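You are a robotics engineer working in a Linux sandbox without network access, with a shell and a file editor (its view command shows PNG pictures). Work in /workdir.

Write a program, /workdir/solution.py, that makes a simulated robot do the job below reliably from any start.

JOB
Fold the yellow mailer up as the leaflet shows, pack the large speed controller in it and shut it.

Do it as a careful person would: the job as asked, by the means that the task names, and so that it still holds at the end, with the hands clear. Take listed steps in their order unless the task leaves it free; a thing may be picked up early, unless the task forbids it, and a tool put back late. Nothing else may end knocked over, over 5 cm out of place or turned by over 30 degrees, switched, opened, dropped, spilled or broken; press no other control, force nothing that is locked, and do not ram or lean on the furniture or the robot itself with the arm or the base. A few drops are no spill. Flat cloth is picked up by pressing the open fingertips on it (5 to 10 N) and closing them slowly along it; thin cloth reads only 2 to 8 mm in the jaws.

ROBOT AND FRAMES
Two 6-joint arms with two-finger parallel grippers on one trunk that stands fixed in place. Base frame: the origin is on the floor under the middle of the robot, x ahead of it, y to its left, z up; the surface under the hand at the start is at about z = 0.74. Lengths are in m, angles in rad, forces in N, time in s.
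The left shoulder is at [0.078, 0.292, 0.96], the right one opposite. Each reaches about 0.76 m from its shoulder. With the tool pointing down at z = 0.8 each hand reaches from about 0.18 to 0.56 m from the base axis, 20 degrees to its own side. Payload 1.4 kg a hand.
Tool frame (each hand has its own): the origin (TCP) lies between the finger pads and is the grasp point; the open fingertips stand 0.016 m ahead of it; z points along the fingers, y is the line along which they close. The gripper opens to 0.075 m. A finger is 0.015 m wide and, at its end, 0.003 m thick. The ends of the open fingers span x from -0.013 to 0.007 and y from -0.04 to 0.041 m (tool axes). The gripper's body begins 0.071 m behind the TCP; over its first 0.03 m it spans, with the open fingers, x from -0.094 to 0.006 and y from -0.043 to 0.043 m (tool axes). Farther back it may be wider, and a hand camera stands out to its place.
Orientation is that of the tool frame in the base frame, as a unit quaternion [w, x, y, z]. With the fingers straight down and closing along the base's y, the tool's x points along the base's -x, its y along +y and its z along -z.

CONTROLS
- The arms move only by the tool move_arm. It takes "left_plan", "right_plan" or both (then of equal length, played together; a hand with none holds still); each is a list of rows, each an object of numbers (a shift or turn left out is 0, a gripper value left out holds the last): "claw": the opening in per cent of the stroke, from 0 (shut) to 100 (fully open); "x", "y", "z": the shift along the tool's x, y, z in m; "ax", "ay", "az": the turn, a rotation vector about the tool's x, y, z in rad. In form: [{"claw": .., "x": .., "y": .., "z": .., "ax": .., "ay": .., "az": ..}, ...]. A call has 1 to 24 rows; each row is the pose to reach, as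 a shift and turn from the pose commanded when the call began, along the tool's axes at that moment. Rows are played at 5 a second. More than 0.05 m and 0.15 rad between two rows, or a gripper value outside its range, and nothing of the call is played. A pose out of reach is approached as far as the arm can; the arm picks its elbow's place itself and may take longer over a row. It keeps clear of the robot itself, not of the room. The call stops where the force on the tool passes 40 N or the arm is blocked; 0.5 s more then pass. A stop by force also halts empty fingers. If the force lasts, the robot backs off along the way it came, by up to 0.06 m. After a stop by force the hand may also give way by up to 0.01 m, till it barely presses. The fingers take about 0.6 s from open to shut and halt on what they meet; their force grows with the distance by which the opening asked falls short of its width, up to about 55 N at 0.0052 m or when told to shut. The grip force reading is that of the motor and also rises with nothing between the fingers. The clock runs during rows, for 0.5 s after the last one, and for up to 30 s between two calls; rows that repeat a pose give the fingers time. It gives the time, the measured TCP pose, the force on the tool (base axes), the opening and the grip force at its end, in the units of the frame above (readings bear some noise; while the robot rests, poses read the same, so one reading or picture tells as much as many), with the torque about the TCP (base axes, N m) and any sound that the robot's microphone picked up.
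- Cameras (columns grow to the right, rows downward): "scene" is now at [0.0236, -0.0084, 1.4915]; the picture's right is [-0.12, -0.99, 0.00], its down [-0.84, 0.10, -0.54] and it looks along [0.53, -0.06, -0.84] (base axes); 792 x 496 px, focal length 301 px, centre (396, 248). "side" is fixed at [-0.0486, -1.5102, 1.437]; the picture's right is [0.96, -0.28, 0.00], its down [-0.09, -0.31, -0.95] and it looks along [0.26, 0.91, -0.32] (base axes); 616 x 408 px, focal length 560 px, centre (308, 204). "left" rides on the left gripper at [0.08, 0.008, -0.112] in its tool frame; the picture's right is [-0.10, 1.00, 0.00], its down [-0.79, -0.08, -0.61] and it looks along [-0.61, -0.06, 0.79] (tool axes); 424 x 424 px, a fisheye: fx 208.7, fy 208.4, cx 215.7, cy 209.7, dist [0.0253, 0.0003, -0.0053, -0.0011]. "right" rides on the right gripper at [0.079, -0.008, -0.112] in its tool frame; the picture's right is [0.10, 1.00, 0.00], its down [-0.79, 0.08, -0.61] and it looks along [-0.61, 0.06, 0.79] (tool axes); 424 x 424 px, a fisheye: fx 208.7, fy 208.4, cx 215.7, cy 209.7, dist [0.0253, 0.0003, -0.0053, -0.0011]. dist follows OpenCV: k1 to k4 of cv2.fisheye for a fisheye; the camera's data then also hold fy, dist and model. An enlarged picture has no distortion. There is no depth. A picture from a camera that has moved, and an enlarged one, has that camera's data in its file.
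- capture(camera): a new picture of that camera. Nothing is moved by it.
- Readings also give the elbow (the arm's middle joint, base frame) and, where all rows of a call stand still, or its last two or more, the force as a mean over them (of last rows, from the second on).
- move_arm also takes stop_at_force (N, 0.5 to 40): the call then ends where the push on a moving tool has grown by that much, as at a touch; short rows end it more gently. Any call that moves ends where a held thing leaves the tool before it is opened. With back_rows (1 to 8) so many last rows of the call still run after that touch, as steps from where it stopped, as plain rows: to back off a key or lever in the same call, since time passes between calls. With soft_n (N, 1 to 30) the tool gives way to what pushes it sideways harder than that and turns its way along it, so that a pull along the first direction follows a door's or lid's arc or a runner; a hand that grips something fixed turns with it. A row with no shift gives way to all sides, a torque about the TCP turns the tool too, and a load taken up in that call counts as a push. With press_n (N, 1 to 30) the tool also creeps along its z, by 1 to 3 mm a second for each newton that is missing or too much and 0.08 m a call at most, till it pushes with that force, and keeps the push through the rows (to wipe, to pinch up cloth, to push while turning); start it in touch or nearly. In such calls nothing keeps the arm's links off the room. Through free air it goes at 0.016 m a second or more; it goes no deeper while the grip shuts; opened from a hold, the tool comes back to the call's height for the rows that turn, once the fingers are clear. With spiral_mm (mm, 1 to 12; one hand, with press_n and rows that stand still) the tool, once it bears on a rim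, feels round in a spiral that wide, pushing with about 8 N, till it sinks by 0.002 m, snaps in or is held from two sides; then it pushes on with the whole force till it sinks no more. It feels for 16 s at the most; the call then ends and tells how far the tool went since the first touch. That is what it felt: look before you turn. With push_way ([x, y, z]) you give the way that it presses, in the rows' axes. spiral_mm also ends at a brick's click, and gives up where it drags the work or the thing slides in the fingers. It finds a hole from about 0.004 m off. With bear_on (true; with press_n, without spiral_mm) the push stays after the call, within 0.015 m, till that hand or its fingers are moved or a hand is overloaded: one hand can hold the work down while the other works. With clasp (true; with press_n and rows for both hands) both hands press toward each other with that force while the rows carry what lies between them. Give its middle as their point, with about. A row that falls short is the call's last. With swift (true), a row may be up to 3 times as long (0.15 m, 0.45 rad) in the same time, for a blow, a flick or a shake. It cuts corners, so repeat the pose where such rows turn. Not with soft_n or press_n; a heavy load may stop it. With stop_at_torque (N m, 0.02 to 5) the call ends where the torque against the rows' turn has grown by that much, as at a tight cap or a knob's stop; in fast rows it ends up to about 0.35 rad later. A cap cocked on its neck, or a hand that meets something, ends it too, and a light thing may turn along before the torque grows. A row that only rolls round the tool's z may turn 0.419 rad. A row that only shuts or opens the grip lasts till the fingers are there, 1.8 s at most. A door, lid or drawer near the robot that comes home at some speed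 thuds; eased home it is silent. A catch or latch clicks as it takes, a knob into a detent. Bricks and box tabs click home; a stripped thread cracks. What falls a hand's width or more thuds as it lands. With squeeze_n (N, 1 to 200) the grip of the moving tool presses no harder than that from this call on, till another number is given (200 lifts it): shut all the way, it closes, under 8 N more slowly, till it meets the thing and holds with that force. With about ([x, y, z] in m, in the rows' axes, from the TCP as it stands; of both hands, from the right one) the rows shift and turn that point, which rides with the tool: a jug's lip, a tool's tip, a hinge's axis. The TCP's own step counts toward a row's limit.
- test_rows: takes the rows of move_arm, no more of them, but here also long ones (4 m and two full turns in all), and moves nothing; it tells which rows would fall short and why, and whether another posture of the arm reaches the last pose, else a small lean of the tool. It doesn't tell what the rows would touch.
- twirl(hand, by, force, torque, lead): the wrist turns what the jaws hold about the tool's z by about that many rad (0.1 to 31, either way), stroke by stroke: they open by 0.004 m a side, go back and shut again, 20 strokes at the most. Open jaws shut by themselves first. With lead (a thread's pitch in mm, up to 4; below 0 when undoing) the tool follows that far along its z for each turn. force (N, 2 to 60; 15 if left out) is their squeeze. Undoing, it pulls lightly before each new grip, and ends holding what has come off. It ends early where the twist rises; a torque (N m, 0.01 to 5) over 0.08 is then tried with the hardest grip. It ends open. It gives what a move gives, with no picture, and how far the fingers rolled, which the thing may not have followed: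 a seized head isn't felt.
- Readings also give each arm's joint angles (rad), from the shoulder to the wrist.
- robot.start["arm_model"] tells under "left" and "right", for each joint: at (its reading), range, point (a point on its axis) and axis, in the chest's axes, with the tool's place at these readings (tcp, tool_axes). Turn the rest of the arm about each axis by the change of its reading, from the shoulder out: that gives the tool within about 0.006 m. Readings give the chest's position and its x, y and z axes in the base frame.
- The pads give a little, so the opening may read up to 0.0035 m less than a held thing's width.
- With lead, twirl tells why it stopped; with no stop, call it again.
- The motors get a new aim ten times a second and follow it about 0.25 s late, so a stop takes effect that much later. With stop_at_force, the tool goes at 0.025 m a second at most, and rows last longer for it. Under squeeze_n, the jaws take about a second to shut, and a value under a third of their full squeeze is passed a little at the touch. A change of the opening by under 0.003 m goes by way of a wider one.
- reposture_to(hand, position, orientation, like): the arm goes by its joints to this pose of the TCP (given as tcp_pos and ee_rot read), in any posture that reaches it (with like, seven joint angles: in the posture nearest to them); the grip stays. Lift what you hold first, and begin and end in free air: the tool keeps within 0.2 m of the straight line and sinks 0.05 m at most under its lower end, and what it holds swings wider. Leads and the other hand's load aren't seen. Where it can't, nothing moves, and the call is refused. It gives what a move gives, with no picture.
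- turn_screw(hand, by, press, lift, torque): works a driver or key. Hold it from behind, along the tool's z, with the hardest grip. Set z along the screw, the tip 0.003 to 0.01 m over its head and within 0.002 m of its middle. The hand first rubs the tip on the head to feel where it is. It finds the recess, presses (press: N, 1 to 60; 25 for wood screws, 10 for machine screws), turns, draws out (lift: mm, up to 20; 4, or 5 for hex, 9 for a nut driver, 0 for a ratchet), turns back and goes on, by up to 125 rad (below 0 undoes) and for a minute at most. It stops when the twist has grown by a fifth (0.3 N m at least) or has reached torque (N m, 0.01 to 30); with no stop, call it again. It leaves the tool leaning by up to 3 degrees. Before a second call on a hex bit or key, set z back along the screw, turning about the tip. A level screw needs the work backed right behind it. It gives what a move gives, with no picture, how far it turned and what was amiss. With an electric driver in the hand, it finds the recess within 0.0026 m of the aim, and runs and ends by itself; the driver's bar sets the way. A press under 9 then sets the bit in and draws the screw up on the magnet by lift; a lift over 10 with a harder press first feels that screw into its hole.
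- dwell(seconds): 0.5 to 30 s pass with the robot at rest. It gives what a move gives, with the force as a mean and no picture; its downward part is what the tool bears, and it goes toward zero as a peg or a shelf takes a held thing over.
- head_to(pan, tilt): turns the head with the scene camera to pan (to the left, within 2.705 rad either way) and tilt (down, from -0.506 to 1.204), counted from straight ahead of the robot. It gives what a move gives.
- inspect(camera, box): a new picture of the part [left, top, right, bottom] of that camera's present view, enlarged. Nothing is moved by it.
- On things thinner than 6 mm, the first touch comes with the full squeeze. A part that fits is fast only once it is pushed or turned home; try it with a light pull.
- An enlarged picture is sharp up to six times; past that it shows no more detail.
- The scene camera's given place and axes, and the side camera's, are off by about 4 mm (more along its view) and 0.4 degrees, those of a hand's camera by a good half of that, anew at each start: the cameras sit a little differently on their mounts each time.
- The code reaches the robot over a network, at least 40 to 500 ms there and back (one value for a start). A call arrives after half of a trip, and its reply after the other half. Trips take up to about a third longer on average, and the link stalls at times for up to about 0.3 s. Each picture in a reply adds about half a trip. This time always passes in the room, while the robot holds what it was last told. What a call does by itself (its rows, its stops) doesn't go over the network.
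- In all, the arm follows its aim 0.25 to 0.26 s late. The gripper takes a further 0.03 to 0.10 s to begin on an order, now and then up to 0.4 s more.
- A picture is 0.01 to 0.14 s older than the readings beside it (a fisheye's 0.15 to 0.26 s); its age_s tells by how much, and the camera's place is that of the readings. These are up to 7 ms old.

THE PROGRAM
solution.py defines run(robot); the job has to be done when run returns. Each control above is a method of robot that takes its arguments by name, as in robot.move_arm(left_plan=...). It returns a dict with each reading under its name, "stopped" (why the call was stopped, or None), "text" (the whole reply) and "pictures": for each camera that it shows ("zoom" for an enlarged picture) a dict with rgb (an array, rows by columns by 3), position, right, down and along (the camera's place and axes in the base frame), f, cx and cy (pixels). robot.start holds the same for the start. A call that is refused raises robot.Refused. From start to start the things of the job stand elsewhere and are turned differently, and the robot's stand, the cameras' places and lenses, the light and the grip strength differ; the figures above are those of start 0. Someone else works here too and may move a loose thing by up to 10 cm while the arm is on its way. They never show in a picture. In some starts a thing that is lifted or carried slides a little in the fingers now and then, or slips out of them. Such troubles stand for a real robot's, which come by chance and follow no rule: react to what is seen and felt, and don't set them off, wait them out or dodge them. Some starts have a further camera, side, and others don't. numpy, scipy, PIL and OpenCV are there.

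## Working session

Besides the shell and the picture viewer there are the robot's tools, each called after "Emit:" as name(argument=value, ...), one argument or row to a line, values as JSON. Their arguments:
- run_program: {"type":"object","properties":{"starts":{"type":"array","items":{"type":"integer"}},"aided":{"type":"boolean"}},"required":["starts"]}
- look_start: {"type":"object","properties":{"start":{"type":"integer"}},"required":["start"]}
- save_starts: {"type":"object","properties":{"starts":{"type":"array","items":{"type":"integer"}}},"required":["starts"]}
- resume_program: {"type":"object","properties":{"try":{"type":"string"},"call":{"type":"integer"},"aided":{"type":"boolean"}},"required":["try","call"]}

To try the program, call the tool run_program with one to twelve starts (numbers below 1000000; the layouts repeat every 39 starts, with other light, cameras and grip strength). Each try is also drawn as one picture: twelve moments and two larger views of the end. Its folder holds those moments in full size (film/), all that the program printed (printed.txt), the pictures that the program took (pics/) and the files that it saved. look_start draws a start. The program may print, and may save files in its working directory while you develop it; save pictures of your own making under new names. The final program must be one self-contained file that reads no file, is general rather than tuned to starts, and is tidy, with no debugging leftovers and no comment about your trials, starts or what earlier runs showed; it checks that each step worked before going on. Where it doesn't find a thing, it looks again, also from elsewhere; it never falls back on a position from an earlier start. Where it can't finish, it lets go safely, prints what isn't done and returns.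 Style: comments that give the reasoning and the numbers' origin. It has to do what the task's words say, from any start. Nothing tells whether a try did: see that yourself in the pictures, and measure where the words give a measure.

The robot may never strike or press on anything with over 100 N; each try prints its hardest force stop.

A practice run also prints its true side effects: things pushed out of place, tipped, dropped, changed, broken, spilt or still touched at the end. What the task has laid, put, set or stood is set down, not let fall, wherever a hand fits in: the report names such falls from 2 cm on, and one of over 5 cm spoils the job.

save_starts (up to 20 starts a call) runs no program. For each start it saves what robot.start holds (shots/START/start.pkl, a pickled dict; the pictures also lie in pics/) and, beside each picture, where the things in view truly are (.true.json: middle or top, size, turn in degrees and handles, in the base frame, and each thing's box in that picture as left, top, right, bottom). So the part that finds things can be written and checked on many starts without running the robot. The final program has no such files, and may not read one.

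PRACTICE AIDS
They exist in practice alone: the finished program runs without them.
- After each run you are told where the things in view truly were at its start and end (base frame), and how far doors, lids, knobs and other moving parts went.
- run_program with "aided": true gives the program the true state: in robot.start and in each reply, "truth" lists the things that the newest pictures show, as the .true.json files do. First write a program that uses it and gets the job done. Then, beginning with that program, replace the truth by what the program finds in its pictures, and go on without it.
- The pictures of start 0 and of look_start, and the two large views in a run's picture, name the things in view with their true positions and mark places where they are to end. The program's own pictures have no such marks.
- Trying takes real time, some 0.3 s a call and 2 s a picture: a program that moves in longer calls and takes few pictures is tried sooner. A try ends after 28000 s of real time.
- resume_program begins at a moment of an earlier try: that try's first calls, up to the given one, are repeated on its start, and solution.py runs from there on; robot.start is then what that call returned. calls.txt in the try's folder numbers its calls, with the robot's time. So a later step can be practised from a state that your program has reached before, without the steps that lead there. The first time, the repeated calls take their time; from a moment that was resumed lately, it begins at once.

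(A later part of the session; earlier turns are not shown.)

```bash
cd /workdir; cat src/10_core.py; sed -n '/def roll_goal/,/def latch/p' src/50_steps.py
```

```text
"""Fold the yellow roll-end mailer, pack the speed controller in it and shut it."""
import re
from contextlib import suppress
from functools import cache
from itertools import product

import cv2
import numpy as np
from scipy.ndimage import gaussian_filter1d
from scipy.optimize import least_squares
from scipy.spatial.transform import Rotation

MM = 1e-3
TABLE = 0.74            # height of the table top, from the robot's description
HANDS = ("left", "right")
OTHER = {"left": "right", "right": "left"}
SIDE = {"left": -1, "right": 1}
STROKE = 75.0           # mm between the fully open fingers
X, Y, Z = np.eye(3)


class Failed(Exception):
    """A step that could not be done; the text says which."""


# ---------------------------------------------------------------- geometry

def unit(v):
    v = np.asarray(v, float)
    return v / (np.linalg.norm(v, axis=-1, keepdims=True) + 1e-12)


def skew(a):
    return np.array([[0, -a[2], a[1]], [a[2], 0, -a[0]], [-a[1], a[0], 0]])


def rot(vector):
    """Rotation matrix of a rotation vector."""
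    return cv2.Rodrigues(np.asarray(vector, float))[0]


def rotvec(matrix):
    return Rotation.from_matrix(matrix).as_rotvec()


def turn(axis, degrees):
    return rot(np.asarray(axis) * np.radians(degrees))


def from_quaternion(q):
    return Rotation.from_quat([q[1], q[2], q[3], q[0]]).as_matrix()


def wrap(degrees):
    return (degrees + 180) % 360 - 180


# ---------------------------------------------------------------- one arm

JOINTS = [0, 1, 3, 4, 5, 6]             # the third of the seven readings is a dummy
TIP = np.array([0, 0, 16 * MM])         # the fingertips' end in the tool frame
# Joint servo stiffness (N m/rad): the wrist is much softer than the rest.
STIFFNESS = np.array([80., 80, 80, 10, 10, 10])
# How far (rad) a joint trails its command through friction, going up and going down, and
# how much more per N m that it bears.  Typical readings; each arm refines them from its own.
TRAIL = np.array([[6.5, 6, 2, 17, 19, 13], [6.5, 10, 9, 16, 18, 14]]) * MM
TRAIL_PER_LOAD = np.array([0, 2.3, 2.3, 0, 0, 0]) * MM
WRIST_LAG = np.array([0, 0, 0, 0.4, 0.4, 0.4])  # rows by which a joint lags behind the others
# Typical difference between a joint and its motor's reading: sag per N m of weight,
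# wind-up per rad of trail, and play (rad).  Calibration adds what differs from these.
SAG = np.array([0, 1, 1, 15, 15, 15]) * MM
WIND_UP = -np.array([0.1, 0.08, 0.05, 0.15, 0.15, 0.15])
PLAY = -np.array([2.3, 0, 0, 1, 1.5, 2.5]) * MM
PLAY_TRAIL = np.array([2.5, 2.5, 2.5, 5, 5, 5]) * MM
MIN_ELBOW = 0.55        # the elbow is straight at 0.24 rad, and the arm erratic near there


def winding(trail):
    """The trail that counts for wind-up: in the wrist, only a fifth of what exceeds friction."""
    return trail - np.repeat([0, 0.8], 3) * (trail - np.clip(trail, -0.03, 0.03))


class Arm:
    """Kinematics of one arm and a learnt correction from its readings to its true pose.

    Poses are those of the fingertips' end.  "Joints" without more said are free of
    wind-up and play: what the motors would read if they pushed neither way.
    """

    def __init__(self, start, name):
        self.name = name
        model = start["arm_model"][name]
        axes, origin = np.array(start["chest axes"]).T, np.array(start["chest position"])
        self.q0 = np.array(model["at"])[JOINTS]
        self.limits = np.array(model["range"])[JOINTS] + [0.07, -0.07]  # room for the lead
        self.limits[2, 0] = MIN_ELBOW
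        self.points = np.array(model["point"])[JOINTS] @ axes.T + origin
        self.axes = unit(np.array(model["axis"])[JOINTS] @ axes.T)
        self.R0 = rot(rotvec(axes @ np.array(model["tool_axes"]).T))
        self.p0 = axes @ np.array(model["tcp"]) + origin + self.R0 @ TIP
        camera = Picture(start["pictures"][name])
        self.mount = self.R0.T @ (camera.p - self.p0), self.R0.T @ camera.R
        self.reading = self.q0.copy()
        self.command = self.q0.copy()
        self.stopped = False        # since a stop, the command is known only roughly
        self.trail = TRAIL.copy()
        self.gap = STROKE
        self.width = start[name + "_width"] / MM
        self.force = np.zeros(3)
        self.sightings = []
        self.errors = np.zeros(self.error_terms(self.q0, np.zeros(6))[2].shape[1])
        self.goal = Goal(name, *self.pose(), self.gap)

    def chain(self, q):
        """Nominal tip pose, Jacobian and joint places at the joint angles q."""
        R, t = np.eye(3), np.zeros(3)
        axes, points = np.empty((6, 3)), np.empty((6, 3))
        for i in range(6):
            axes[i], points[i] = R @ self.axes[i], R @ self.points[i] + t
            R = R @ rot(self.axes[i] * (q[i] - self.q0[i]))
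            t = points[i] - R @ self.points[i]
        p = R @ self.p0 + t
        return p, R @ self.R0, np.vstack([np.cross(axes, p - points).T, axes.T]), points

    @staticmethod
    def weight(p, R, J, at):
        """The torque (N m) of the arm's weight on each joint, from what chain gives."""
        masses = ((1.5, (at[1] + at[2]) / 2), (1.0, (at[2] + at[3]) / 2), (0.45, at[4]),
                  (0.4, at[5]), (0.7, p + R @ [-0.044, 0, -0.105]))     # kg, rough guesses
        weight = np.zeros(6)
        for link, (mass, place) in enumerate(masses, start=2):
            moments = np.cross(place - at[:link], -9.81 * mass * Z)
            weight[:link] += np.sum(moments * J[3:, :link].T, axis=1)
        return weight

    def lead(self, q, way, push):
        """How far the command must lie from q to overcome friction this way and to push."""
        p, R, J, at = self.chain(q)
        load = J[:3].T @ push / STIFFNESS
        # The robot counts as blocked when some 0.14 m or 0.45 rad off its command.
        load /= max(1, np.linalg.norm(J[:3] @ load) / 0.105, np.linalg.norm(J[3:] @ load) / 0.33)
        borne = np.abs(load * STIFFNESS - self.weight(p, R, J, at))
        return load + way * (np.where(way > 0, *self.trail) + TRAIL_PER_LOAD * borne)

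    def error_terms(self, q, trail):
        """The expected pose at readings q, and how each unknown error would shift it.

        Columns are scaled to the size that each error may have: the camera's mount (six
        columns, which move the camera alone), the joints' zeros, the arm's foot, the two
        long links, and the joints' sag, wind-up and play.
        """
        p, R, J, at = self.chain(q)
        weight = self.weight(p, R, J, at)
        play, trail = np.tanh(trail / PLAY_TRAIL), winding(trail)
        shift = J @ (SAG * weight + WIND_UP * trail + PLAY * play)
        nil = np.zeros((3, 3))
        terms = np.hstack([
            np.block([[R * 2.2 * MM, skew(R @ self.mount[0]) @ R * 0.004], [nil, R * 0.004]]),
            J * [0.015, 0.015, 0.015, 0.04, 0.04, 0.04],
            np.block([[np.eye(3) * 0.01, -skew(p - at[0]) * 0.01], [nil, np.eye(3) * 0.01]]),
            np.vstack([np.diff(at[1:4], axis=0).T * 0.005, nil[:, :2]]),
            J * weight * SAG * 0.5, J * trail * 0.05, J * play * PLAY * 0.5])
        return p + shift[:3], rot(shift[3:]) @ R, terms, J

    def true_pose(self, q, trail=np.zeros(6)):
        p, R, terms, J = self.error_terms(q, trail)
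        shift = terms[:, 6:] @ self.errors[6:]
        return p + shift[:3], rot(shift[3:]) @ R, J

    def pose(self):
        """Where the fingertips are now."""
        return self.true_pose(self.reading, self.command - self.reading)[:2]

    def camera_pose(self):
        p, R, terms, _ = self.error_terms(self.reading, self.command - self.reading)
        shift = terms @ self.errors
        R = rot(shift[3:]) @ R
        return p + shift[:3] + R @ self.mount[0], R @ self.mount[1]

    def slack(self, trail):
        """By how much the joints differ from their readings at this trail."""
        return ((WIND_UP + 0.05 * self.errors[-12:-6]) * winding(trail)
                + PLAY * (1 + 0.5 * self.errors[-6:]) * np.tanh(trail / PLAY_TRAIL))

    def joints(self):
        return self.reading + self.slack(self.command - self.reading)

    def learn(self, camera_p, camera_R):
        """Refine the errors with one measured pose of the hand's camera (ridge regression)."""
        p, R, terms, _ = self.error_terms(self.reading, self.command - self.reading)
        seen_R = camera_R @ self.mount[1].T
        miss = np.r_[camera_p - seen_R @ self.mount[0] - p, rotvec(seen_R @ R.T)]
        scale = 1 / np.repeat([0.6 * MM, 0.003], 3)     # scatter that the model leaves
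        self.sightings.append((terms * scale[:, None], miss * scale))
        A, b = (np.concatenate(part) for part in zip(*self.sightings))
        self.errors = np.linalg.solve(A.T @ A + np.eye(A.shape[1]), A.T @ b)

    def solve(self, p, R, seed):
        """Joints that truly put the tips at (p, R), or None where there are none."""
        q = np.array(seed)
        for _ in range(30):
            now_p, now_R, J = self.true_pose(q)
            miss = np.r_[p - now_p, rotvec(R @ now_R.T)]
            step = np.linalg.solve(J.T @ J + 1e-6 * np.eye(6), J.T @ miss)
            q += step * min(1, 0.4 / (np.abs(step).max() + 1e-12))
            if np.abs(miss).max() < 5e-4:
                inside = np.all(q > self.limits[:, 0]) and np.all(q < self.limits[:, 1])
                return q if inside else None
            q[2] = max(q[2], 0.35)
        return None

    def solve_nearly(self, p, R, seed):
        """The same, but with the hand up to 8 degrees off R where a joint is at its limit."""
        def miss(q):
            now_p, now_R, _ = self.true_pose(q)
            return np.r_[(now_p - p) / MM, rotvec(now_R @ R.T) / np.radians(8)]
        fit = least_squares(miss, np.clip(seed, *self.limits.T), bounds=self.limits.T, xtol=1e-4)
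        return fit.x if np.linalg.norm(fit.fun) < 1 else None

    def wedging(self, q, way):
        """How much harder the tips bear down for each newton that holds them back on this way."""
        J = self.chain(q)[2][:3]
        give = J[2] / STIFFNESS @ J.T
        return give @ way / give[2]


class Goal:
    """A pose for a hand's fingertips, the gap (mm) between them and a force (N) to exert."""

    def __init__(self, hand, p, R, gap=0, push=(0, 0, 0)):
        self.hand, self.R, self.gap = hand, R, gap
        self.p, self.push = np.array(p, float), np.array(push, float)

    def but(self, shift=(0, 0, 0), **changes):
        """The same goal, shifted by so many mm and with these fields changed."""
        return Goal(**{**vars(self), "p": self.p + np.asarray(shift) * MM, **changes})

    def toward(self, other, part):
        return other.but(p=self.p + part * (other.p - self.p),
                         R=rot(part * rotvec(other.R @ self.R.T)) @ self.R,
                         push=self.push + part * (other.push - self.push))


# ---------------------------------------------------------------- both arms in motion

class Motion:
    """Plays paths of the fingertips, leading each joint by its friction."""

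    def __init__(self, robot):
        self.robot = robot
        self.arms = {name: Arm(robot.start, name) for name in HANDS}
        self.options = {}           # for the next call of move_arm
        self.heard = []
        self.carrying = False

    def reach(self, goal):
        arm = self.arms[goal.hand]
        return arm.solve(goal.p, goal.R, arm.joints())

    def must_reach(self, goal, seed=None):
        arm = self.arms[goal.hand]
        for solve in (arm.solve, arm.solve_nearly):
            joints = solve(goal.p, goal.R, arm.joints() if seed is None else seed)
            if joints is not None:
                return joints
        raise Failed(f"the {goal.hand} hand cannot reach {goal.p.round(3).tolist()}")

    def move(self, speed, *paths, free=False):
        """Take a hand along straight lines through a list of goals, at speed mm/s.

        The paths of two hands have equally many goals and keep step.
        """
        paths = [[path] if isinstance(path, Goal) else path for path in paths]
        arms = [self.arms[path[0].hand] for path in paths]
        tracks = [[(arm.joints(), arm.goal)] for arm in arms]
        for goals in zip(*paths):
            legs = [(track[-1][1], goal) for track, goal in zip(tracks, goals)]
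            # A turn counts as the way of a point 100 mm from the tips; rows last 0.2 s.
            rows = max(max(np.linalg.norm(b.p - a.p) / (0.2 * speed * MM),
                           np.linalg.norm(rotvec(b.R @ a.R.T)) / min(0.002 * speed, 0.12))
                       for a, b in legs)
            rows = max(1, int(np.ceil(rows - 0.1)))
            for track, (a, b) in zip(tracks, legs):
                for row in range(1, rows + 1):
                    between = a.toward(b, row / rows)
                    track.append((self.must_reach(between, track[-1][0]), between))
        self.follow({arm.name: track[1:] for arm, track in zip(arms, tracks)}, free)

    def swing(self, *goals):
        """Take hands through free air to their goals, joint by joint."""
        ways = [(goal, self.arms[goal.hand].joints(), self.must_reach(goal)) for goal in goals]
        rows = 3 + int(max(np.linalg.norm(end - now) for _, now, end in ways) / 0.16)
        parts = (1 - np.cos(np.pi * np.arange(1, rows + 1) / rows)) / 2
        # The fingers close only when they are well away from what they may have been round.
        self.follow({goal.hand: [(now + part * (end - now), goal if part > 0.5 else
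                                  goal.but(gap=max(goal.gap, self.arms[goal.hand].gap)))
                                 for part in parts] for goal, now, end in ways}, free=True)
        for goal in goals:
            if self.arms[goal.hand].stopped:
                self.restate_command(goal.hand)

    def grip(self, h, gap, **options):
        """Work the fingers alone."""
        arm = self.arms[h]
        arm.goal = arm.goal.but(gap=gap)
        self.play({h: [(arm.command, gap)]}, **options)

    def wait(self, seconds):
        self.read(self.robot.dwell(seconds=seconds))

    def restate_command(self, h):
        """Rows count from the last command, which a stop resets: give it again outright."""
        arm = self.arms[h]
        p, R = arm.chain(arm.command)[:2]
        try:
            self.read(self.robot.reposture_to(
                hand=h, position=(p - R @ TIP).tolist(),
                orientation=np.roll(Rotation.from_matrix(R).as_quat(), 1).tolist()))
            arm.stopped = False
        except self.robot.Refused:
            pass            # nothing has moved; the next swing tries again

    def settle(self, *hands, within=1.2):
        """Repeat the last goals till the tips are within so many mm of them."""
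        for _ in range(3):
            arms = [self.arms[h] for h in hands]
            off = [a.goal for a in arms if np.linalg.norm(a.pose()[0] - a.goal.p) > within * MM]
            if off:
                self.move(60, *off, free=True)

    def follow(self, tracks, free):
        """Turn joint tracks into commands that allow for friction and force, and play them.

        Where a track ends in free air, what it misses by corrects the arm's idea of friction.
        """
        plans, last_ways = {}, {}
        for h, track in tracks.items():
            arm = self.arms[h]
            # A first row takes up the slack; the last step is eased out and then held.
            track = [(arm.joints(), arm.goal.but(gap=track[0][1].gap))] + track
            track.insert(-1, (0.25 * track[-2][0] + 0.75 * track[-1][0], track[-1][1]))
            rates = np.gradient([q for q, _ in track], axis=0)
            ways = np.clip(rates / 0.0005, -1, 1)
            rates[[0, -1]] = 0
            plans[h] = []
            for (q, goal), way, rate in zip(track, ways, rates):
                lead = arm.lead(q, way, goal.push)
                plans[h].append((q + lead - arm.slack(lead) + WRIST_LAG * rate, goal.gap))
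            plans[h].append(plans[h][-1])
            arm.goal, last_ways[h] = track[-1][1], ways[-1]
        count = len(next(iter(plans.values())))
        for part in np.array_split(np.arange(count), -(-count // 24)):
            self.play({h: [plan[i] for i in part] for h, plan in plans.items()})
        for h, way in last_ways.items() if free else ():
            short = np.clip((tracks[h][-1][0] - self.arms[h].joints()) * way, -0.008, 0.008)
            self.arms[h].trail += 0.4 * short * [way == 1, way == -1]

    def play(self, plans, **options):
        """One call of move_arm with rows given as (commanded joints, gap)."""
        calls = {}
        for h, plan in plans.items():
            arm = self.arms[h]
            stations = [(*arm.chain(q)[:2], gap) for q, gap in [(arm.command, arm.gap), *plan]]
            p0, R0, _ = stations[0]
            calls[h + "_plan"] = rows = []
            for (last_p, last_R, last_gap), (p, R, gap) in zip(stations, stations[1:]):
                step = np.r_[R0.T @ (p - R @ TIP - p0) + TIP, rotvec(R0.T @ R)]
                rows.append(dict(zip(("x", "y", "z", "ax", "ay", "az"), map(float, step))))
                if gap != last_gap:
                    rows[-1]["claw"] = float(100 * gap / STROKE)
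                # Swift rows may turn by over 0.15 rad, which a change of lead can need.
                if (np.linalg.norm(rotvec(last_R.T @ R)) > 0.145
                        or np.linalg.norm(p - last_p) > 0.045):
                    options["swift"] = True
        reply = self.robot.move_arm(**calls, **options, **self.options)
        for h, plan in plans.items():
            self.arms[h].command, self.arms[h].gap = plan[-1]
        self.options = {}
        self.read(reply)
        self.heard += re.findall(r"heard: (\w+)", reply["text"])
        if reply["stopped"] or "out of reach" in reply["text"]:
            # A stop resets the commands of both arms, also of one that only holds.
            row = re.search(r"row (\d+)", str(reply["stopped"]))
            rest = {h: plan[int(row.group(1)) - 1 if row else -1:] or plan[-1:]
                    for h, plan in plans.items()}
            count = len(next(iter(rest.values())))
            for h, arm in self.arms.items():
                rest.setdefault(h, [(arm.command, arm.gap)] * count)
                arm.command, arm.stopped = arm.reading.copy(), True
            if "held thing left" in str(reply["stopped"]) and not self.carrying:
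                # Card that gives way between the fingers reads as a lost thing: go on.
                self.ramp({h: plan[0] for h, plan in rest.items()})
                return self.play(rest)
            for arm in self.arms.values():
                arm.goal = Goal(arm.name, *arm.pose(), arm.gap)
            raise Failed(reply["stopped"] or "a hand fell short")

    def ramp(self, rows):
        """Bring the commands to these (joints, gap) in a few steps, however far off they are."""
        plans = {}
        for h, (q, gap) in rows.items():
            arm = self.arms[h]
            plans[h] = [(arm.command + part * (q - arm.command), gap) for part in (0.2, 0.6, 1)]
            arm.gap = -1        # a stop halts the fingers too, so they are told afresh
        self.play(plans)

    def read(self, reply):
        for h, arm in self.arms.items():
            # The TCP's place is given ten times finer than the joint angles: use both.
            q = np.array(reply[h + "_joint angles"])[JOINTS]
            p, R, J, _ = arm.chain(q)
            miss = np.array(reply[h + "_tcp_pos"]) + R @ TIP - p
            arm.reading = q + J[:3].T @ np.linalg.solve(J[:3] @ J[:3].T + 0.01 * np.eye(3), miss)
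            arm.width = reply[h + "_width"] / MM
            arm.force = np.array(reply[h + "_contact_force"])
    def roll_goal(self, h, angle):
        """The inner finger on the inner wall, when that has turned by angle from flat.

        The ears stop the outer wall at 90 degrees; from there on the two creases of the wall's
        top bend, and the outer finger closes in to keep the outer wall upright.
        """
        if angle <= 90:
            p = polar((83.3, -19, 1.5), X, 87, angle, 2)
        else:
            crease = polar((83.3, -19, 54.5), X, 6.8, 45 + angle / 2)
            p = polar(crease, X, 27, angle, np.interp(angle, (180, 270), (3, 1.5)))
        lean = np.interp(angle, (40, 90), (20, 12))
        to_outer = (np.interp(angle, (180, 215), (102, 85)) - p[0]) / np.cos(np.radians(lean))
        gap = np.interp(angle, (40, 90), (0, 55)) if angle <= 90 else min(55, to_outer)
        push = inward(X, min(angle, 170)) * np.interp(angle, (40, 90, 115, 180, 215),
                                                      (0, 1, 4, 7, 6))
        if angle > 170:
            push[0] = -np.interp(angle, (170, 225), (1.4, 3))
        return self.at(h, p, hand(270, lean, -20), gap, push, finger=-X)

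    def latch(self, h):
```

```bash
cd /workdir; cat b.sh r.sh s.sh d.sh l.sh; ./d.sh 092_start23 505 560 | cut -c1-230
```

```text
#!/bin/bash
# build a development solution.py; the experiment comes on stdin
cd /workdir; cat src/*.py dev/dev.py - > solution.py; python3 -m py_compile solution.py
#!/bin/bash
# r.sh try call [TRUST] : build a solution that goes on with the job from a checkpoint
printf 'RESUME=("%s",%s);TRUST=%s\ndef experiment(j): j.do_job()\n' $1 $2 ${3:-True} | /workdir/b.sh
python3 -c "
import pickle,lzma;C=pickle.loads(lzma.decompress(open('/workdir/runs/$1/cks.pkl','rb').read()));print('ok' if $2 in C else 'NO CHECKPOINT')"
#!/bin/bash
# s.sh try... : one-line summary of steps with retries and troubles
cd /workdir; for d in runs/$1*/; do python3 - $d <<'P'
import sys,re,itertools
L=open(sys.argv[1]+'log.txt').read().split('\n');o=[];t=''
for l in L:
    if '>>' in l: o.append((l.split('>> ')[1].replace('the ','').replace('speed controller','ctl').replace(' wall','').replace('mailer ',''),l.split()[0]))
    elif 'TROUBLE' in l or l.startswith(('EXC','DONE')): o.append(('\n   '+l.strip()[:260].replace("'",''),''))
    m=re.search(r'see t(\d+)',l);t=m[1] if m else t
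s=''
for k,g in itertools.groupby(o,key=lambda x:x[0]):
    g=list(g)
    if len(g)>1 or not g[0][1]: s+='%s%s; '%(k,' x%d@%s'%(len(g),g[0][1]) if g[0][1] else '')
print(sys.argv[1][5:-1],'t'+t,s)
P
done
#!/bin/bash
# d.sh try from to [grep -v pattern]
cd /workdir; awk -v a=$2 -v b=$3 '$1>=a && $1<=b' $( (ls -d runs/*$1*/; ls -d runs/$1/ 2>/dev/null) | tail -1)detail.txt | grep -v "${4:-press\|ready\|lift\|park}" | sed -E 's/\.[0-9]([],])/\1/g; s/\[ +/[/g; s/ +/ /g; s/ -?0 t0 / /; s/:[0-9]*([0-9][0-9][0-9]) /\1 /; s/ g0//' | cut -c1-170
#!/bin/bash
# l.sh [try] [from] [to]: compact step log
cd /workdir; d=$( (ls -d runs/*$1*/; ls -d runs/$1/ 2>/dev/null) | tail -1)
python3 - $d ${2:-0} ${3:-99999} <<'P'
import sys,re
n=0
for l in open(sys.argv[1]+'log.txt'):
    l=l.rstrip();m=re.match(r'(\d+) ',l)
    if m: n=int(m[1])
    if not int(sys.argv[2])<=n<=int(sys.argv[3]) or ' ctl ' in l: continue
    l=re.sub(r'ERR\[ ?-?[01]\.\d? +-?[01]\.\d? ?\] -?0\.\d ','',l).replace(' t0 ',' ').replace('the ','').replace(' 0.',' .')
    print(l[:300],end=' ' if '>>' in l else '\n')
P
506 step834 lag[1 0 -1] R[-14,56,157]f[-1,-1,-3]w12 m[4,-2,1] 3 t0 flap=44 lid=0.2
508 step836 lag[1 3 2] R[-14,11,209]f[-3,3,-1]w25 m[4,-2,1] 3 t0 
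509 step837 lag[-1 5 6] R[113,-16,214]f[-2,2,0]w25 m[4,-2,1] 3 t0 
511 clear_backstop811 lag[-4 0 -1] L[-182,82,64]f[2,-5,2] m[4,-3,1] 3 t0 
518 plant_backstop803 lag[1 -1 0] L[-177,81,65]f[2,-5,2] R[227,-41,122]f[-1,1,1] m[2,-4,1] 
519 plant_backstop804 lag[0 -2 2] L[-8,60,13]f[0,4,-2] m[3,-6,1] 
520 plant_backstop805 lag[0 -1 1] m[3,-6,1] 
521 plant_backstop805 lag[0 1 -1] L[-7,62,10]f[0,-4,2] m[3,-6,1] 
522 plant_backstop806 lag[-4 5 -3] L[-12,67,2]f[0,2,13] m[3,-6,1] 
523 tuck876 lag[-1 -1 0] m[3,-6,1] 
524 tuck877 lag[-1 1 5] R[-15,64,200]f[-5,5,1]w48 m[3,-6,1] 
525 tuck878 lag[-1 -2 -1] R[-15,61,193]f[0,1,2]w48 m[3,-6,1] 
526 tuck878 lag[-1 0 -2] R[-15,63,193]f[3,-5,-3]w48 m[3,-6,1] 
527 tuck878 lag[-2 0 -2] m[3,-6,1] 
528 tuck879 lag[-1 3 2] R[-16,40,185]f[-2,5,2]w48 m[3,-6,1] B=88 flap=52 lid=6
529 tuck887 lag[-1 5 2] R[-16,22,170]f[-4,5,2]w46 m[3,-6,1] B=92 flap=57 lid=14
531 tuck887 lag[-1 1 4] R[-16,10,159]f[-1,2,3]w46 m[3,-7,1] flap=70 lid=20
533 tuck887 lag[-1 -9 -2] R[-16,-13,134]f[-3,1,5]w46 m[3,-6,1] flap=76 lid=38
535 tuck887 lag[0 -3 -1] R[-14,-20,117]f[-2,1,4]w40 m[3,3,1] flap=70 lid=50
537 tuck887 lag[-2 -7 -2] R[-16,-33,105]f[-3,-1,3]w31 g1 m[3,0,2] flap=78 lid=57
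539 tuck887 lag[-3 -4 -1] R[-17,-38,90]f[0,-4,4]w29 g1 m[3,3,2] -0 t1 lid=67
541 tuck896 lag[-3 -4 -5] R[-18,-44,61]f[1,-3,2]w29 m[3,4,1] flap=71 lid=83
542 tuck898 lag[3 -2 -6] R[-12,-45,65]f[2,-3,1]w50 m[3,4,1] flap=44
543 step925 lag[3 3 5] R[-11,-48,64]f[4,-5,13]w70 m[3,4,1] flap=35 lid=87
546 step928 lag[-3 1 2] R[112,-80,112]f[-2,4,0]w70 m[7,1,1] 1 t0 lid=53
548 clear_backstop811 lag[-1 0 1] L[-179,84,65]f[2,-5,2] m[7,1,1] 2 t0 
550 seen_lid906 lag[0 5 2] L[-134,-10,46]f[-1,-2,1]w75 m[7,1,1] 2 t0 
556 plant_backstop803 lag[1 -1 1] L[-176,81,66]f[2,-5,1] m[5,-4,1] 
557 plant_backstop804 lag[0 0 -1] L[-7,61,10]f[0,4,-3] m[5,-4,1] 
558 plant_backstop806 lag[-3 2 -3] L[-10,64,2]f[2,2,10] m[5,-4,1] 
559 tuck876 lag[-1 3 3] R[113,-71,170]f[-3,3,0]w49 m[5,-4,1] 
560 tuck877 lag[3 -1 -3] R[-12,-42,124]f[0,-1,2]w49 m[5,-4,1] flap=37
```

```bash
cd /workdir; cat dev/dev.py | cut -c1-260; ./l.sh 092_start23 490 600 | cut -c1-400
```

```text
# ================= development only
import pickle, json, os, time, traceback
np.set_printoptions(precision=1, suppress=True, linewidth=200)
_LOG=None;SEEN_A={};SEEN_P={};CKS={}
import lzma
def log(*a):
    global _LOG
    if _LOG is None: _LOG=open('log.txt','a')
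    print(*[round(float(x),3) if isinstance(x,(float,np.floating)) else x for x in a],file=_LOG,flush=True)
SHORT={'front wall':'F','back wall':'B','lid':'lid','tuck flap':'flap'}
for s_ in('left','right'):
    for a_,b_ in {'outer wall':'O','wall top':'T','inner wall':'I','front ear':'fe','back ear':'be','lid wing':'w'}.items(): SHORT[s_+' '+a_]=s_[0]+b_
class Spy:
    def __init__(s,robot,n=0):
        s.r=robot;s.start=robot.start;s.Refused=robot.Refused;s.n=n;s.truth=robot.start.get('truth');s.clock=0;s.last=None
    def __getattr__(s,name):
        f=getattr(s.r,name)
        def g(**k):
            r=f(**k);s.n+=1
            if r.get('truth'): s.truth=r['truth']
            s.clock=r.get('clock',s.clock)
            if name in('move_arm','dwell'):
                s.last=r
                ex=[l for l in r['text'].split('\n') if not l.startswith(('clock','left_','right_','chest','head','left joints','right joints'))]
                ex=[e[:200 if 'reach' in e else 45 if 'held thing' in e else 90] for e in ex if not e.startswith('stops so far')]
                if ex: log('  !!',s.n,ex)
            return r
        return g
class Dev(Folder):
    rec=None;options={}
    def __init__(s,robot):
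        super().__init__(Spy(robot));s.rec=[]
    def save(s,name=None):
        d={k:v for k,v in vars(s).items() if k not in('robot','rec','table')}
        def plain(o):
            if type(o).__module__==Folder.__module__: return ('__obj__',type(o).__name__,plain(vars(o)))
            if isinstance(o,dict): return {k:plain(v) for k,v in o.items() if k!='rgb'}
            if isinstance(o,list): return [plain(v) for v in o]
            return o
        if s.table and 'table' not in CKS: CKS['table']=plain(s.table)
        CKS[s.robot.n]=pickle.dumps(plain(d))
        if name: log('CHECKPOINT',name,'call',s.robot.n,'t',s.robot.clock)
    @classmethod
    def load(cls,robot,path):
        if isinstance(path,str): n,d=pickle.load(open('/workdir/runs/'+path,'rb'))
        else:
            import glob;n=path[1];C=pickle.loads(lzma.decompress(open('/workdir/runs/%s/cks.pkl'%path[0],'rb').read()));d=pickle.loads(C[n]);d['table']=C.get('table')
        def back(o):
            if isinstance(o,tuple) and len(o)==3 and isinstance(o[0],str) and o[0]=='__obj__':
                x=object.__new__(globals()[o[1]]);vars(x).update(back(o[2]));return x
            if isinstance(o,dict): return {k:back(v) for k,v in o.items()}
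            if isinstance(o,list): return [back(v) for v in o]
            return o
        s=object.__new__(cls);vars(s).update(back(d));s.robot=Spy(robot,n);s.rec=[];s.heard=[];s.carrying=False
        for a in s.arms.values():
            if not hasattr(a,'stopped'): a.stopped=False
        return s
    def true(s):
        T={t['name']:t for t in s.robot.truth or []}
        A={SHORT[n[14:]]:t['now'] for n,t in T.items() if 'now' in t and n[14:] in SHORT}
        return T,A
    def more_truth(s,names):
        for n in sorted(names):
            if n not in[LONG[k] for k in s.true()[1]]:
                had=s.robot.truth;u,v=s.scene.project(s.place.to_base(panel_corners(s.folds)[list(PANELS).index(n)].mean(0)))
                s.robot.inspect(camera='scene',box=[int(u-12),int(v-10),int(u+12),int(v+10)]);s.robot.truth=had+s.robot.truth
    def close_up(s,*a):
        s.robot.pic=super().close_up(*a);return s.robot.pic
    def hand_picture(s,h):
        p=super().hand_picture(h)
        if s.arms[h].gap>20: s.keep('hand',p,place=vars(s.controller),box=vars(s.place),folds=s.folds)
        return p
    def keep(s,kind,pic,**k):
        pickle.dump(dict(pic={**vars(pic),'rgb':pic.rgb.astype('u1')},truth=s.true(),**k),open('%s_%04d.pkl'%(kind,s.robot.n),'wb'))
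    def find_blank(s):
        super().find_blank();m=s.true()[0].get('yellow mailer')
        if m: s.offset=s.place.origin[:2]-m['centre'][:2]
        log(s.robot.n,'blank %.3f %.3f %.1f'%(s.place.x,s.place.y,s.place.yaw),s.offset*1000 if m else '');s.save()
    def find_controller(s):
        try: super().find_controller()
        finally: s.keep('ctl',s.robot.pic,place=vars(s.controller) if s.controller else None)
        c=s.true()[0].get('large speed controller');p=s.controller
        log(s.robot.n,'ctl %.3f %.3f %.0f'%(p.x,p.y,p.yaw),(c['centre'],c['yaw'],c['tilt']) if c else '');s.save()
    def lay_out(s,*a):
        if not(RESUME and len(s.arms['right'].sightings)>4): super().lay_out(*a)
    def raise_front(s):
        if s.folds['back']<65: super().raise_front()
    def fold_back(s):
        if s.folds['right back ear']<30: super().fold_back()
    def fold_side(s,h):
        if not(RESUME and s.folds['left outer']>80): super().fold_side(h)
    def fold_ears(s,h):
        if s.folds['right outer']<25: super().fold_ears(h)
    def clear_controller(s,*a):
        if not(s.folds['left wing']>80 and s.controller.near(s.place,60,180)): super().clear_controller(*a)
    def pack(s):
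        if s.folds['flap']<20: super().pack()
    def shift(s,st):
        s.shifts=getattr(s,'shifts',0)+1 if getattr(s,'run',0)==RESUME else 1;s.run=RESUME
        if RESUME and(s.shifts==1 and s.folds['front']>10 or s.shifts==2 and s.folds['back']>65 or s.folds['right back ear']>30): return
        super().shift(st)
    def survey(s):
        if RESUME: return
        super().survey();s.keep('table',s.scene,place=vars(s.place),ctl=vars(s.controller));log('table %.2f %.2f'%(s.table.near,s.table.right),['%.3f %.3f'%(p.x,p.y) for p in s.stations()])
    def see(s,*ch):
        before=dict(place=vars(s.place),folds=dict(s.folds),choices=ch);err=None
        try: super().see(*ch)
        except Failed as e: err=e
        if s.robot.truth: s.more_truth({k for g in ch if g for k in g[0]})
        s.keep('see',s.robot.pic,offset=getattr(s,'offset',0),**before);T,A=s.true();m=T.get('yellow mailer');o=''
        if m:
            tp=Place(*(m['centre'][:2]+s.offset),m['yaw']);o='ERR%s %.1f t%s '%(tp.to_own(s.place.origin)[:2],wrap(s.place.yaw-tp.yaw),m['tilt'])+' '.join('%s:%.0f/%.0f'%(k,s.folds[LONG[k]],v) for k,v in A.items() if abs(s.folds[LONG[k]]-v)>3.5)
            if TRUST:
                if err or not s.place.near(tp,2,1): s.place=tp;s.folds=before['folds']
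                s.folds.update({LONG[k]:v for k,v in A.items()});err=None
        log(s.robot.n,'see t%.0f %.3f %.3f %.1f'%(s.robot.clock,s.place.x,s.place.y,s.place.yaw),' '.join('%s=%.0f'%(k,s.folds[n]) for k,n in LONG.items() if abs(s.folds[n]-SEEN_F.get(n,0))>2.5),o);SEEN_F.update({n:v for n,v in s.folds.items() if abs(v-SEEN_F.
        if err: raise err
    def ensure(s,what,done,step,look,*a):
        def logged():
            log(s.robot.n,'>>',what);s.save()
            try: step()
            except Exception as e: log('  TROUBLE',[f.name for f in traceback.extract_tb(e.__traceback__)[1:-1]],repr(e)[:70]);raise
        super().ensure(what,done,logged,look,*a)
    def calibrate(s,h,n):
        a=s.arms[h];g=s.at(h,(118,0,6),hand(360,35,-8),place=Place(.34,.065,-90));q=s.reach(g)
        super().calibrate(h,n);log(s.robot.n,'cal',h,len(a.sightings),'moved',((a.true_pose(q)[0]-g.p)*1000).round(),'res %.1f'%np.abs([A@a.errors-b for A,b in a.sightings] or 0).max())
    def tell(s,label='',only=None):
        s.save();T,A=s.true();m=T.get('yellow mailer');o=''
        if m and s.place: o='m%s %.0f t%s'%(np.round(s.place.to_own(m['centre'])).astype(int).tolist(),m['yaw']-s.place.yaw,m['tilt'])
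        tips=' '.join('%s%s'%(h[0].upper(),np.round(s.place.to_own(a.pose()[0]),1).tolist())+'f%s'%np.round(a.force@s.place.R).astype(int).tolist()+('w%.0f g%.0f'%(a.width,s.robot.last[h+'_grasp_force'] if s.robot.last else 0) if a.width>2 else '') for h,a in 
        detail(s.robot.n,label,tips.replace(', ',','),o.replace(', ',','),' '.join(f'{k}={v:.1f}' if abs(v)<5 else f'{k}={v:.0f}' for k,v in sorted(A.items()) if abs(v-SEEN_A.get(k,0))>.8));SEEN_A.update({k:v for k,v in A.items() if abs(v-SEEN_A.get(k,0))>.8})
    def snap(s,label='',cams=('side','scene'),at=(0,20,40),rad=0.15):
        p=s.place.to_base(at);ims=[]
        for c in cams:
            if c in HANDS: im=s.robot.capture(camera=c)['pictures'][c]['rgb']
            else:
                if c=='side' and not hasattr(s,'sidecam'): s.sidecam=Picture(s.robot.capture(camera='side')['pictures']['side'])
                cam=s.scene if c=='scene' else s.sidecam
                u,v=cam.project(p);r=rad*cam.focal[0]/((p-cam.p)@cam.R[:,2]);W,H=cam.size
                im=s.robot.inspect(camera=c,box=[int(max(0,u-r)),int(max(0,v-r*.66)),int(min(W,u+r)),int(min(H,v+r*.66))])['pictures']['zoom']['rgb']
            ims.append(cv2.resize(np.asarray(im),None,fx=400/im.shape[0],fy=400/im.shape[0],interpolation=cv2.INTER_AREA))
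        im=np.ascontiguousarray((255*(np.hstack(ims)[...,::-1]/255.)**.75).astype('u1'));cv2.putText(im,f'{s.robot.n} {label}',(5,25),0,.9,(255,255,0),2)
        cv2.imwrite(f'snap_{s.robot.n:04d}.jpg',im);s.tell('snap '+str(label))
    def follow(s,tracks,*a,**k):
        super().follow(tracks,*a,**k)
        fr=[f for f in traceback.extract_stack()[:-1] if f.name not in('move','swing','follow','work','settle')][-1]
        s.tell('%s:%d'%(fr.name,fr.lineno)+''.join(' lag%s'%np.round((s.arms[h].pose()[0]-s.arms[h].goal.p)@s.place.R*1000).astype(int) for h in tracks)) if s.place else 0
    def seen_lid(s):
        v=super().seen_lid();log(s.robot.n,'seen_lid',v,{k:round(x,1) for k,x in s.true()[1].items() if k in('lid','flap','F','B')});return v
def detail(*a): print(*a,file=open('detail.txt','a'))
LONG={'F':'front','B':'back','lid':'lid','flap':'flap',**{h[0]+b:h+' '+a for h in HANDS for a,b in{'outer':'O','top':'T','inner':'I','front ear':'fe','back ear':'be','wing':'w'}.items()}};SEEN_F={};TRUST=True
def run(robot):
    j=Dev.load(robot,RESUME) if RESUME else Dev(robot)
    try: experiment(j);log('DONE')
    except Exception as e: log('EXC',[(f.name,f.lineno) for f in traceback.extract_tb(e.__traceback__)[1:]],repr(e)[:200])
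    open('cks.pkl','wb').write(lzma.compress(pickle.dumps(CKS),preset=1))
RESUME=None;ANG={};SKIP=[]
493 see t1213 .389 .068 -87.5  rfe:85/89
494 >> fold tuck flap   !! 502 ['stopped in row 16 (right hand): held thin']
517 see t1266 .390 .067 -84.9 flap=42 rfe:85/89
517 >> shut lid 552 seen_lid None {}
555 see t1363 .393 .065 -83.1 B=93 lid=50 flap=46 rO=84 rbe=92 ERR[-3.1  1.3] -0.1 rfe:85/89 rO:84/90
555 >> shut lid 591 seen_lid None {}
594 see t1463 .393 .061 -81.6  ERR[-3.   .8] .4 rO:84/90 rfe:86/89
594 >> shut lid 
```

```bash
cd /workdir; for s in 2 17 34; do n=$(grep -n "tuck" runs/092_start$s/detail.txt | head -1 | cut -d: -f2 | cut -d' ' -f1); echo start $s; ./d.sh 092_start$s $((n-2)) $((n+24)) | cut -c1-120; done
```

```text
start 2
441 plant_backstop804 lag[0 0 0] L[-8,61,10]f[-1,5,-2] m[0,-7,1] 
442 plant_backstop806 lag[-1 0 -3] L[-8,61,1]f[0,1,10] m[0,-8,1] 1 t0 
443 tuck876 lag[1 1 0] m[0,-8,1] 1 t0 
444 tuck877 lag[0 1 1] R[-15,65,195]f[-3,5,2]w48 m[0,-8,1] 1 t0 
445 tuck878 lag[0 1 2] m[0,-8,1] 1 t0 
446 tuck878 lag[0 -1 -2] R[-14,62,191]f[-1,1,2]w48 m[0,-8,1] 1 t0 
447 tuck878 lag[0 0 -2] R[-14,64,192]f[3,-3,-3]w48 m[0,-8,1] 1 t0 
448 tuck879 lag[-1 1 1] R[-16,39,183]f[-4,6,3]w48 m[0,-8,1] 1 t0 B=87 flap=56 lid=8
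449 tuck887 lag[-1 0 0] R[-16,17,168]f[-3,5,3]w46 m[0,-8,1] 1 t0 B=91 flap=71 lid=11
451 tuck887 lag[-1 2 1] R[-16,11,157]f[-3,4,4]w46 m[0,-9,1] 1 t0 flap=86 lid=13
453 tuck887 lag[-1 4 3] R[-16,-0,139]f[-2,4,4]w46 m[0,-9,1] 1 t0 flap=98 lid=24
455 tuck887 lag[-1 -1 -2] R[-15,-17,116]f[-3,3,2]w41 m[0,-9,1] 1 t0 flap=103 lid=39
457 tuck887 lag[-1 1 -2] R[-15,-25,105]f[-4,1,1]w32 g1 m[0,-6,1] flap=107 lid=47
459 tuck887 lag[0 0 0] R[-15,-34,91]f[0,-2,4]w30 m[0,-7,1] flap=108 lid=58
461 tuck896 lag[-1 0 4] R[-16,-40,70]f[1,-4,5]w29 m[0,-8,1] flap=110 lid=72
462 tuck898 lag[7 -2 -6] R[-8,-43,73]f[4,-5,1]w50 m[0,-9,1] F=83 flap=96 lid=77
463 step925 lag[6 6 0] R[-8,-45,59]f[2,-5,11]w70 m[0,-9,1] flap=88 lid=91
466 step928 lag[-1 2 1] R[113,-79,110]f[-2,4,0]w70 m[0,-8,1] 
start 17
473 plant_backstop805 lag[0 0 0] m[5,-3,1] 
474 plant_backstop806 lag[-1 1 -3] L[-9,63,2]f[0,1,11] m[5,-3,1] 
475 tuck876 lag[0 1 1] m[5,-3,1] 
476 tuck877 lag[0 1 6] R[-15,66,200]f[-4,5,1]w48 m[5,-3,1] 
477 tuck878 lag[-1 0 1] R[-15,65,194]f[4,-4,-2]w48 m[5,-3,1] 
478 tuck879 lag[-1 0 3] R[-16,39,185]f[-3,5,2]w48 m[5,-3,1] flap=56 lid=8
479 tuck887 lag[-1 -2 1] R[-15,15,169]f[-4,5,3]w45 m[5,-3,1] B=91 flap=71 lid=11
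481 tuck887 lag[-1 1 3] R[-15,10,158]f[-2,3,3]w45 m[5,-3,1] flap=84 lid=13
483 tuck887 lag[0 4 5] R[-15,-0,140]f[-3,3,4]w45 m[5,-2,1] flap=95 lid=22
485 tuck887 lag[0 -1 -1] R[-15,-18,118]f[-4,3,2]w40 m[5,-3,1] flap=102 lid=36
487 tuck887 lag[0 1 -2] R[-15,-25,105]f[-5,2,1]w31 g2 m[5,-1,1] flap=108 lid=47
489 tuck887 lag[1 1 -1] R[-14,-32,90]f[-1,-1,3]w30 g2 m[6,1,1] lid=58
491 tuck896 lag[1 2 2] R[-13,-38,68]f[-1,-3,4]w29 m[6,-2,1] flap=114 lid=76
492 tuck898 lag[5 -1 -4] R[-9,-42,74]f[4,-4,1]w50 m[6,-2,1] F=83 flap=96
493 step925 lag[5 3 0] R[-9,-48,59]f[3,-5,10]w70 m[6,-2,1] flap=88 lid=92
496 step928 lag[0 -1 4] R[115,-82,113]f[-3,4,-1]w70 m[6,-2,1] 
498 clear_backstop811 lag[0 1 -1] L[-178,80,64]f[3,-7,1] m[6,-2,1] 
start 34
450 plant_backstop805 lag[-1 -1 0] m[1,0,1] 
451 plant_backstop806 lag[-3 5 -3] L[-11,67,2]f[3,1,10] m[1,0,1] 
452 tuck876 lag[1 0 -1] m[1,0,1] 
453 tuck877 lag[-1 1 7] R[-15,67,202]f[-4,6,2]w48 m[1,0,1] 
454 tuck878 lag[-1 1 -2] R[-15,67,193]f[3,-4,-2]w48 m[1,0,1] 
455 tuck878 lag[0 2 0] R[-15,67,195]f[-3,4,0]w48 m[1,0,1] 
456 tuck878 lag[0 0 3] R[-14,66,198]f[-4,6,2]w48 m[1,0,1] 
457 tuck879 lag[1 -1 -1] R[-14,38,184]f[-4,5,1]w48 m[1,0,1] flap=54 lid=8
458 tuck887 lag[1 -1 0] R[-13,16,168]f[-4,4,2]w46 m[1,0,1] B=90 flap=71 lid=12
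460 tuck887 lag[1 1 3] R[-13,10,158]f[-3,4,4]w46 m[1,1,1] B=92 flap=82 lid=14
462 tuck887 lag[1 3 5] R[-13,-1,140]f[-3,3,4]w46 m[1,2,1] flap=93 lid=24
464 tuck887 lag[2 -3 -3] R[-13,-19,115]f[-2,2,2]w40 m[1,2,1] flap=99 lid=39
466 tuck887 lag[3 1 -2] R[-12,-25,105]f[-3,2,1]w31 g1 m[3,3,1] flap=104 lid=48
468 tuck887 lag[1 0 -2] R[-13,-34,89]f[0,-2,4]w30 g2 m[2,7,1] flap=101 lid=60
470 tuck896 lag[2 1 4] R[-13,-40,70]f[1,-5,7]w29 m[2,3,1] F=89 flap=106 lid=72
471 tuck898 lag[5 -2 -5] R[-9,-43,74]f[3,-4,3]w50 m[2,3,1] flap=100 lid=76
472 step925 lag[5 5 0] R[-9,-45,59]f[3,-5,10]w70 m[2,3,1] flap=88 lid=92
475 step928 lag[0 0 2] R[115,-80,112]f[-2,5,0]w70 m[2,3,1] 
```

```bash
cd /workdir; sed -n 1,60p src/30_mailer.py; grep -n "pack" runs/092_start0/log.txt | head -3; grep -n "reach" runs/092_start0/log.txt | head -4 | cut -c1-400
```

```text
# ---------------------------------------------------------------- the folding mailer

def panel_table():
    """Each panel's parent, its direction and hinge distance from the middle, and its shape."""
    def both_x(half):
        return half + [(-x, y) for x, y in half[::-1]]

    def both_y(half):
        return half + [(x, -y) for x, y in half[::-1]]
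    panels = {
        # The floor's own "fold" is its tipping backward under the weight of the lid.
        "floor": (None, -Y, -51.5, both_x([(83.3, -51.5), (83.3, 51.5)])),
        "front": ("floor", -Y, 51.5, both_x([(5.3, -95), (10.7, -104.4), (80, -104.4),
                                             (80, -51.5)])),
        "back": ("floor", Y, 51.5, both_x([(80, 51.5), (80, 104.4)])),
        "lid": ("back", Y, 104.4, both_x([(72.2, 104.4), (72.2, 204)])),
        "flap": ("lid", Y, 204, both_x([(67.3, 204), *HALF_OUTLINE[-5:]]))}
    ear = [(80, 55), (123.2, 55), (126.9, 58.7), (126.9, 86.9), (102.5, 100.8), (80, 102.8)]
    for side, s in (("left", -1), ("right", 1)):
        for name, parent, hinge, shape in (
                ("front ear", "front", 80, [(x, -y) for x, y in ear[::-1]]),
                ("back ear", "back", 80, ear),
                ("outer", "floor", 83.3, both_y([(83.3, -51.5), (89, -52.9), (136.3, -52.9)])),
                ("top", side + " outer", 136.3, both_y([(136.3, -48.6), (143.1, -48.6)])),
                ("inner", side + " top", 143.1, both_y([(143.1, -48.6), (193.7, -45.7)])),
                ("wing", "lid", 72.2, HALF_OUTLINE[-16:-7])):
            panels[f"{side} {name}"] = parent, s * X, hinge, [(s * x, y) for x, y in shape[::s]]
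    return panels


PANELS = panel_table()


def panel_frames(angles):
    """For each panel the (R, t) that takes its flat points to where the folds put them."""
    frames = {}
    for name, (parent, out, hinge, _) in PANELS.items():
        R, t = frames.get(parent, (np.eye(3), np.zeros(3)))
        fold, pivot = turn(np.cross(out, Z), angles.get(name, 0)), out * hinge + Z * CARD / 2
        frames[name] = R @ fold, t + R @ (pivot - fold @ pivot)
    return frames


def panel_corners(folds):
    """The corners of each panel in the mailer's frame."""
    return [np.array([(x, y, CARD / 2) for x, y in PANELS[name][3]]) @ R.T + t
            for name, (R, t) in panel_frames(folds).items()]


def panel_map():
    """Which panel lies at each mm of the flat blank (offset by 300), or -1."""
    labels = np.full((601, 601), -1, np.int16)
    for index, (*_, shape) in enumerate(PANELS.values()):
        cv2.fillPoly(labels, [np.int32((np.array(shape)[:, ::-1] + 300) * 16)], index, shift=4)
    return labels


def edge_samples():
64:416 >> pack the speed controller
72:438 >> pack the speed controller
96:494 >> pack the speed controller
6:24 >> slide the mailer into reach
11:50 >> slide the mailer into reach
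65:  !! 425 ["right hand out of reach, approached as far as the arm can: row 14 (row 14: the arm would meet the robot's body; short by 0.014 m and 0.017 rad)"]
67:  !! 428 ["right hand out of reach, approached as far as the arm can: row 4 (row 4: the arm would meet the robot's body; short by 0.005 m and 0.0 rad)"]
```

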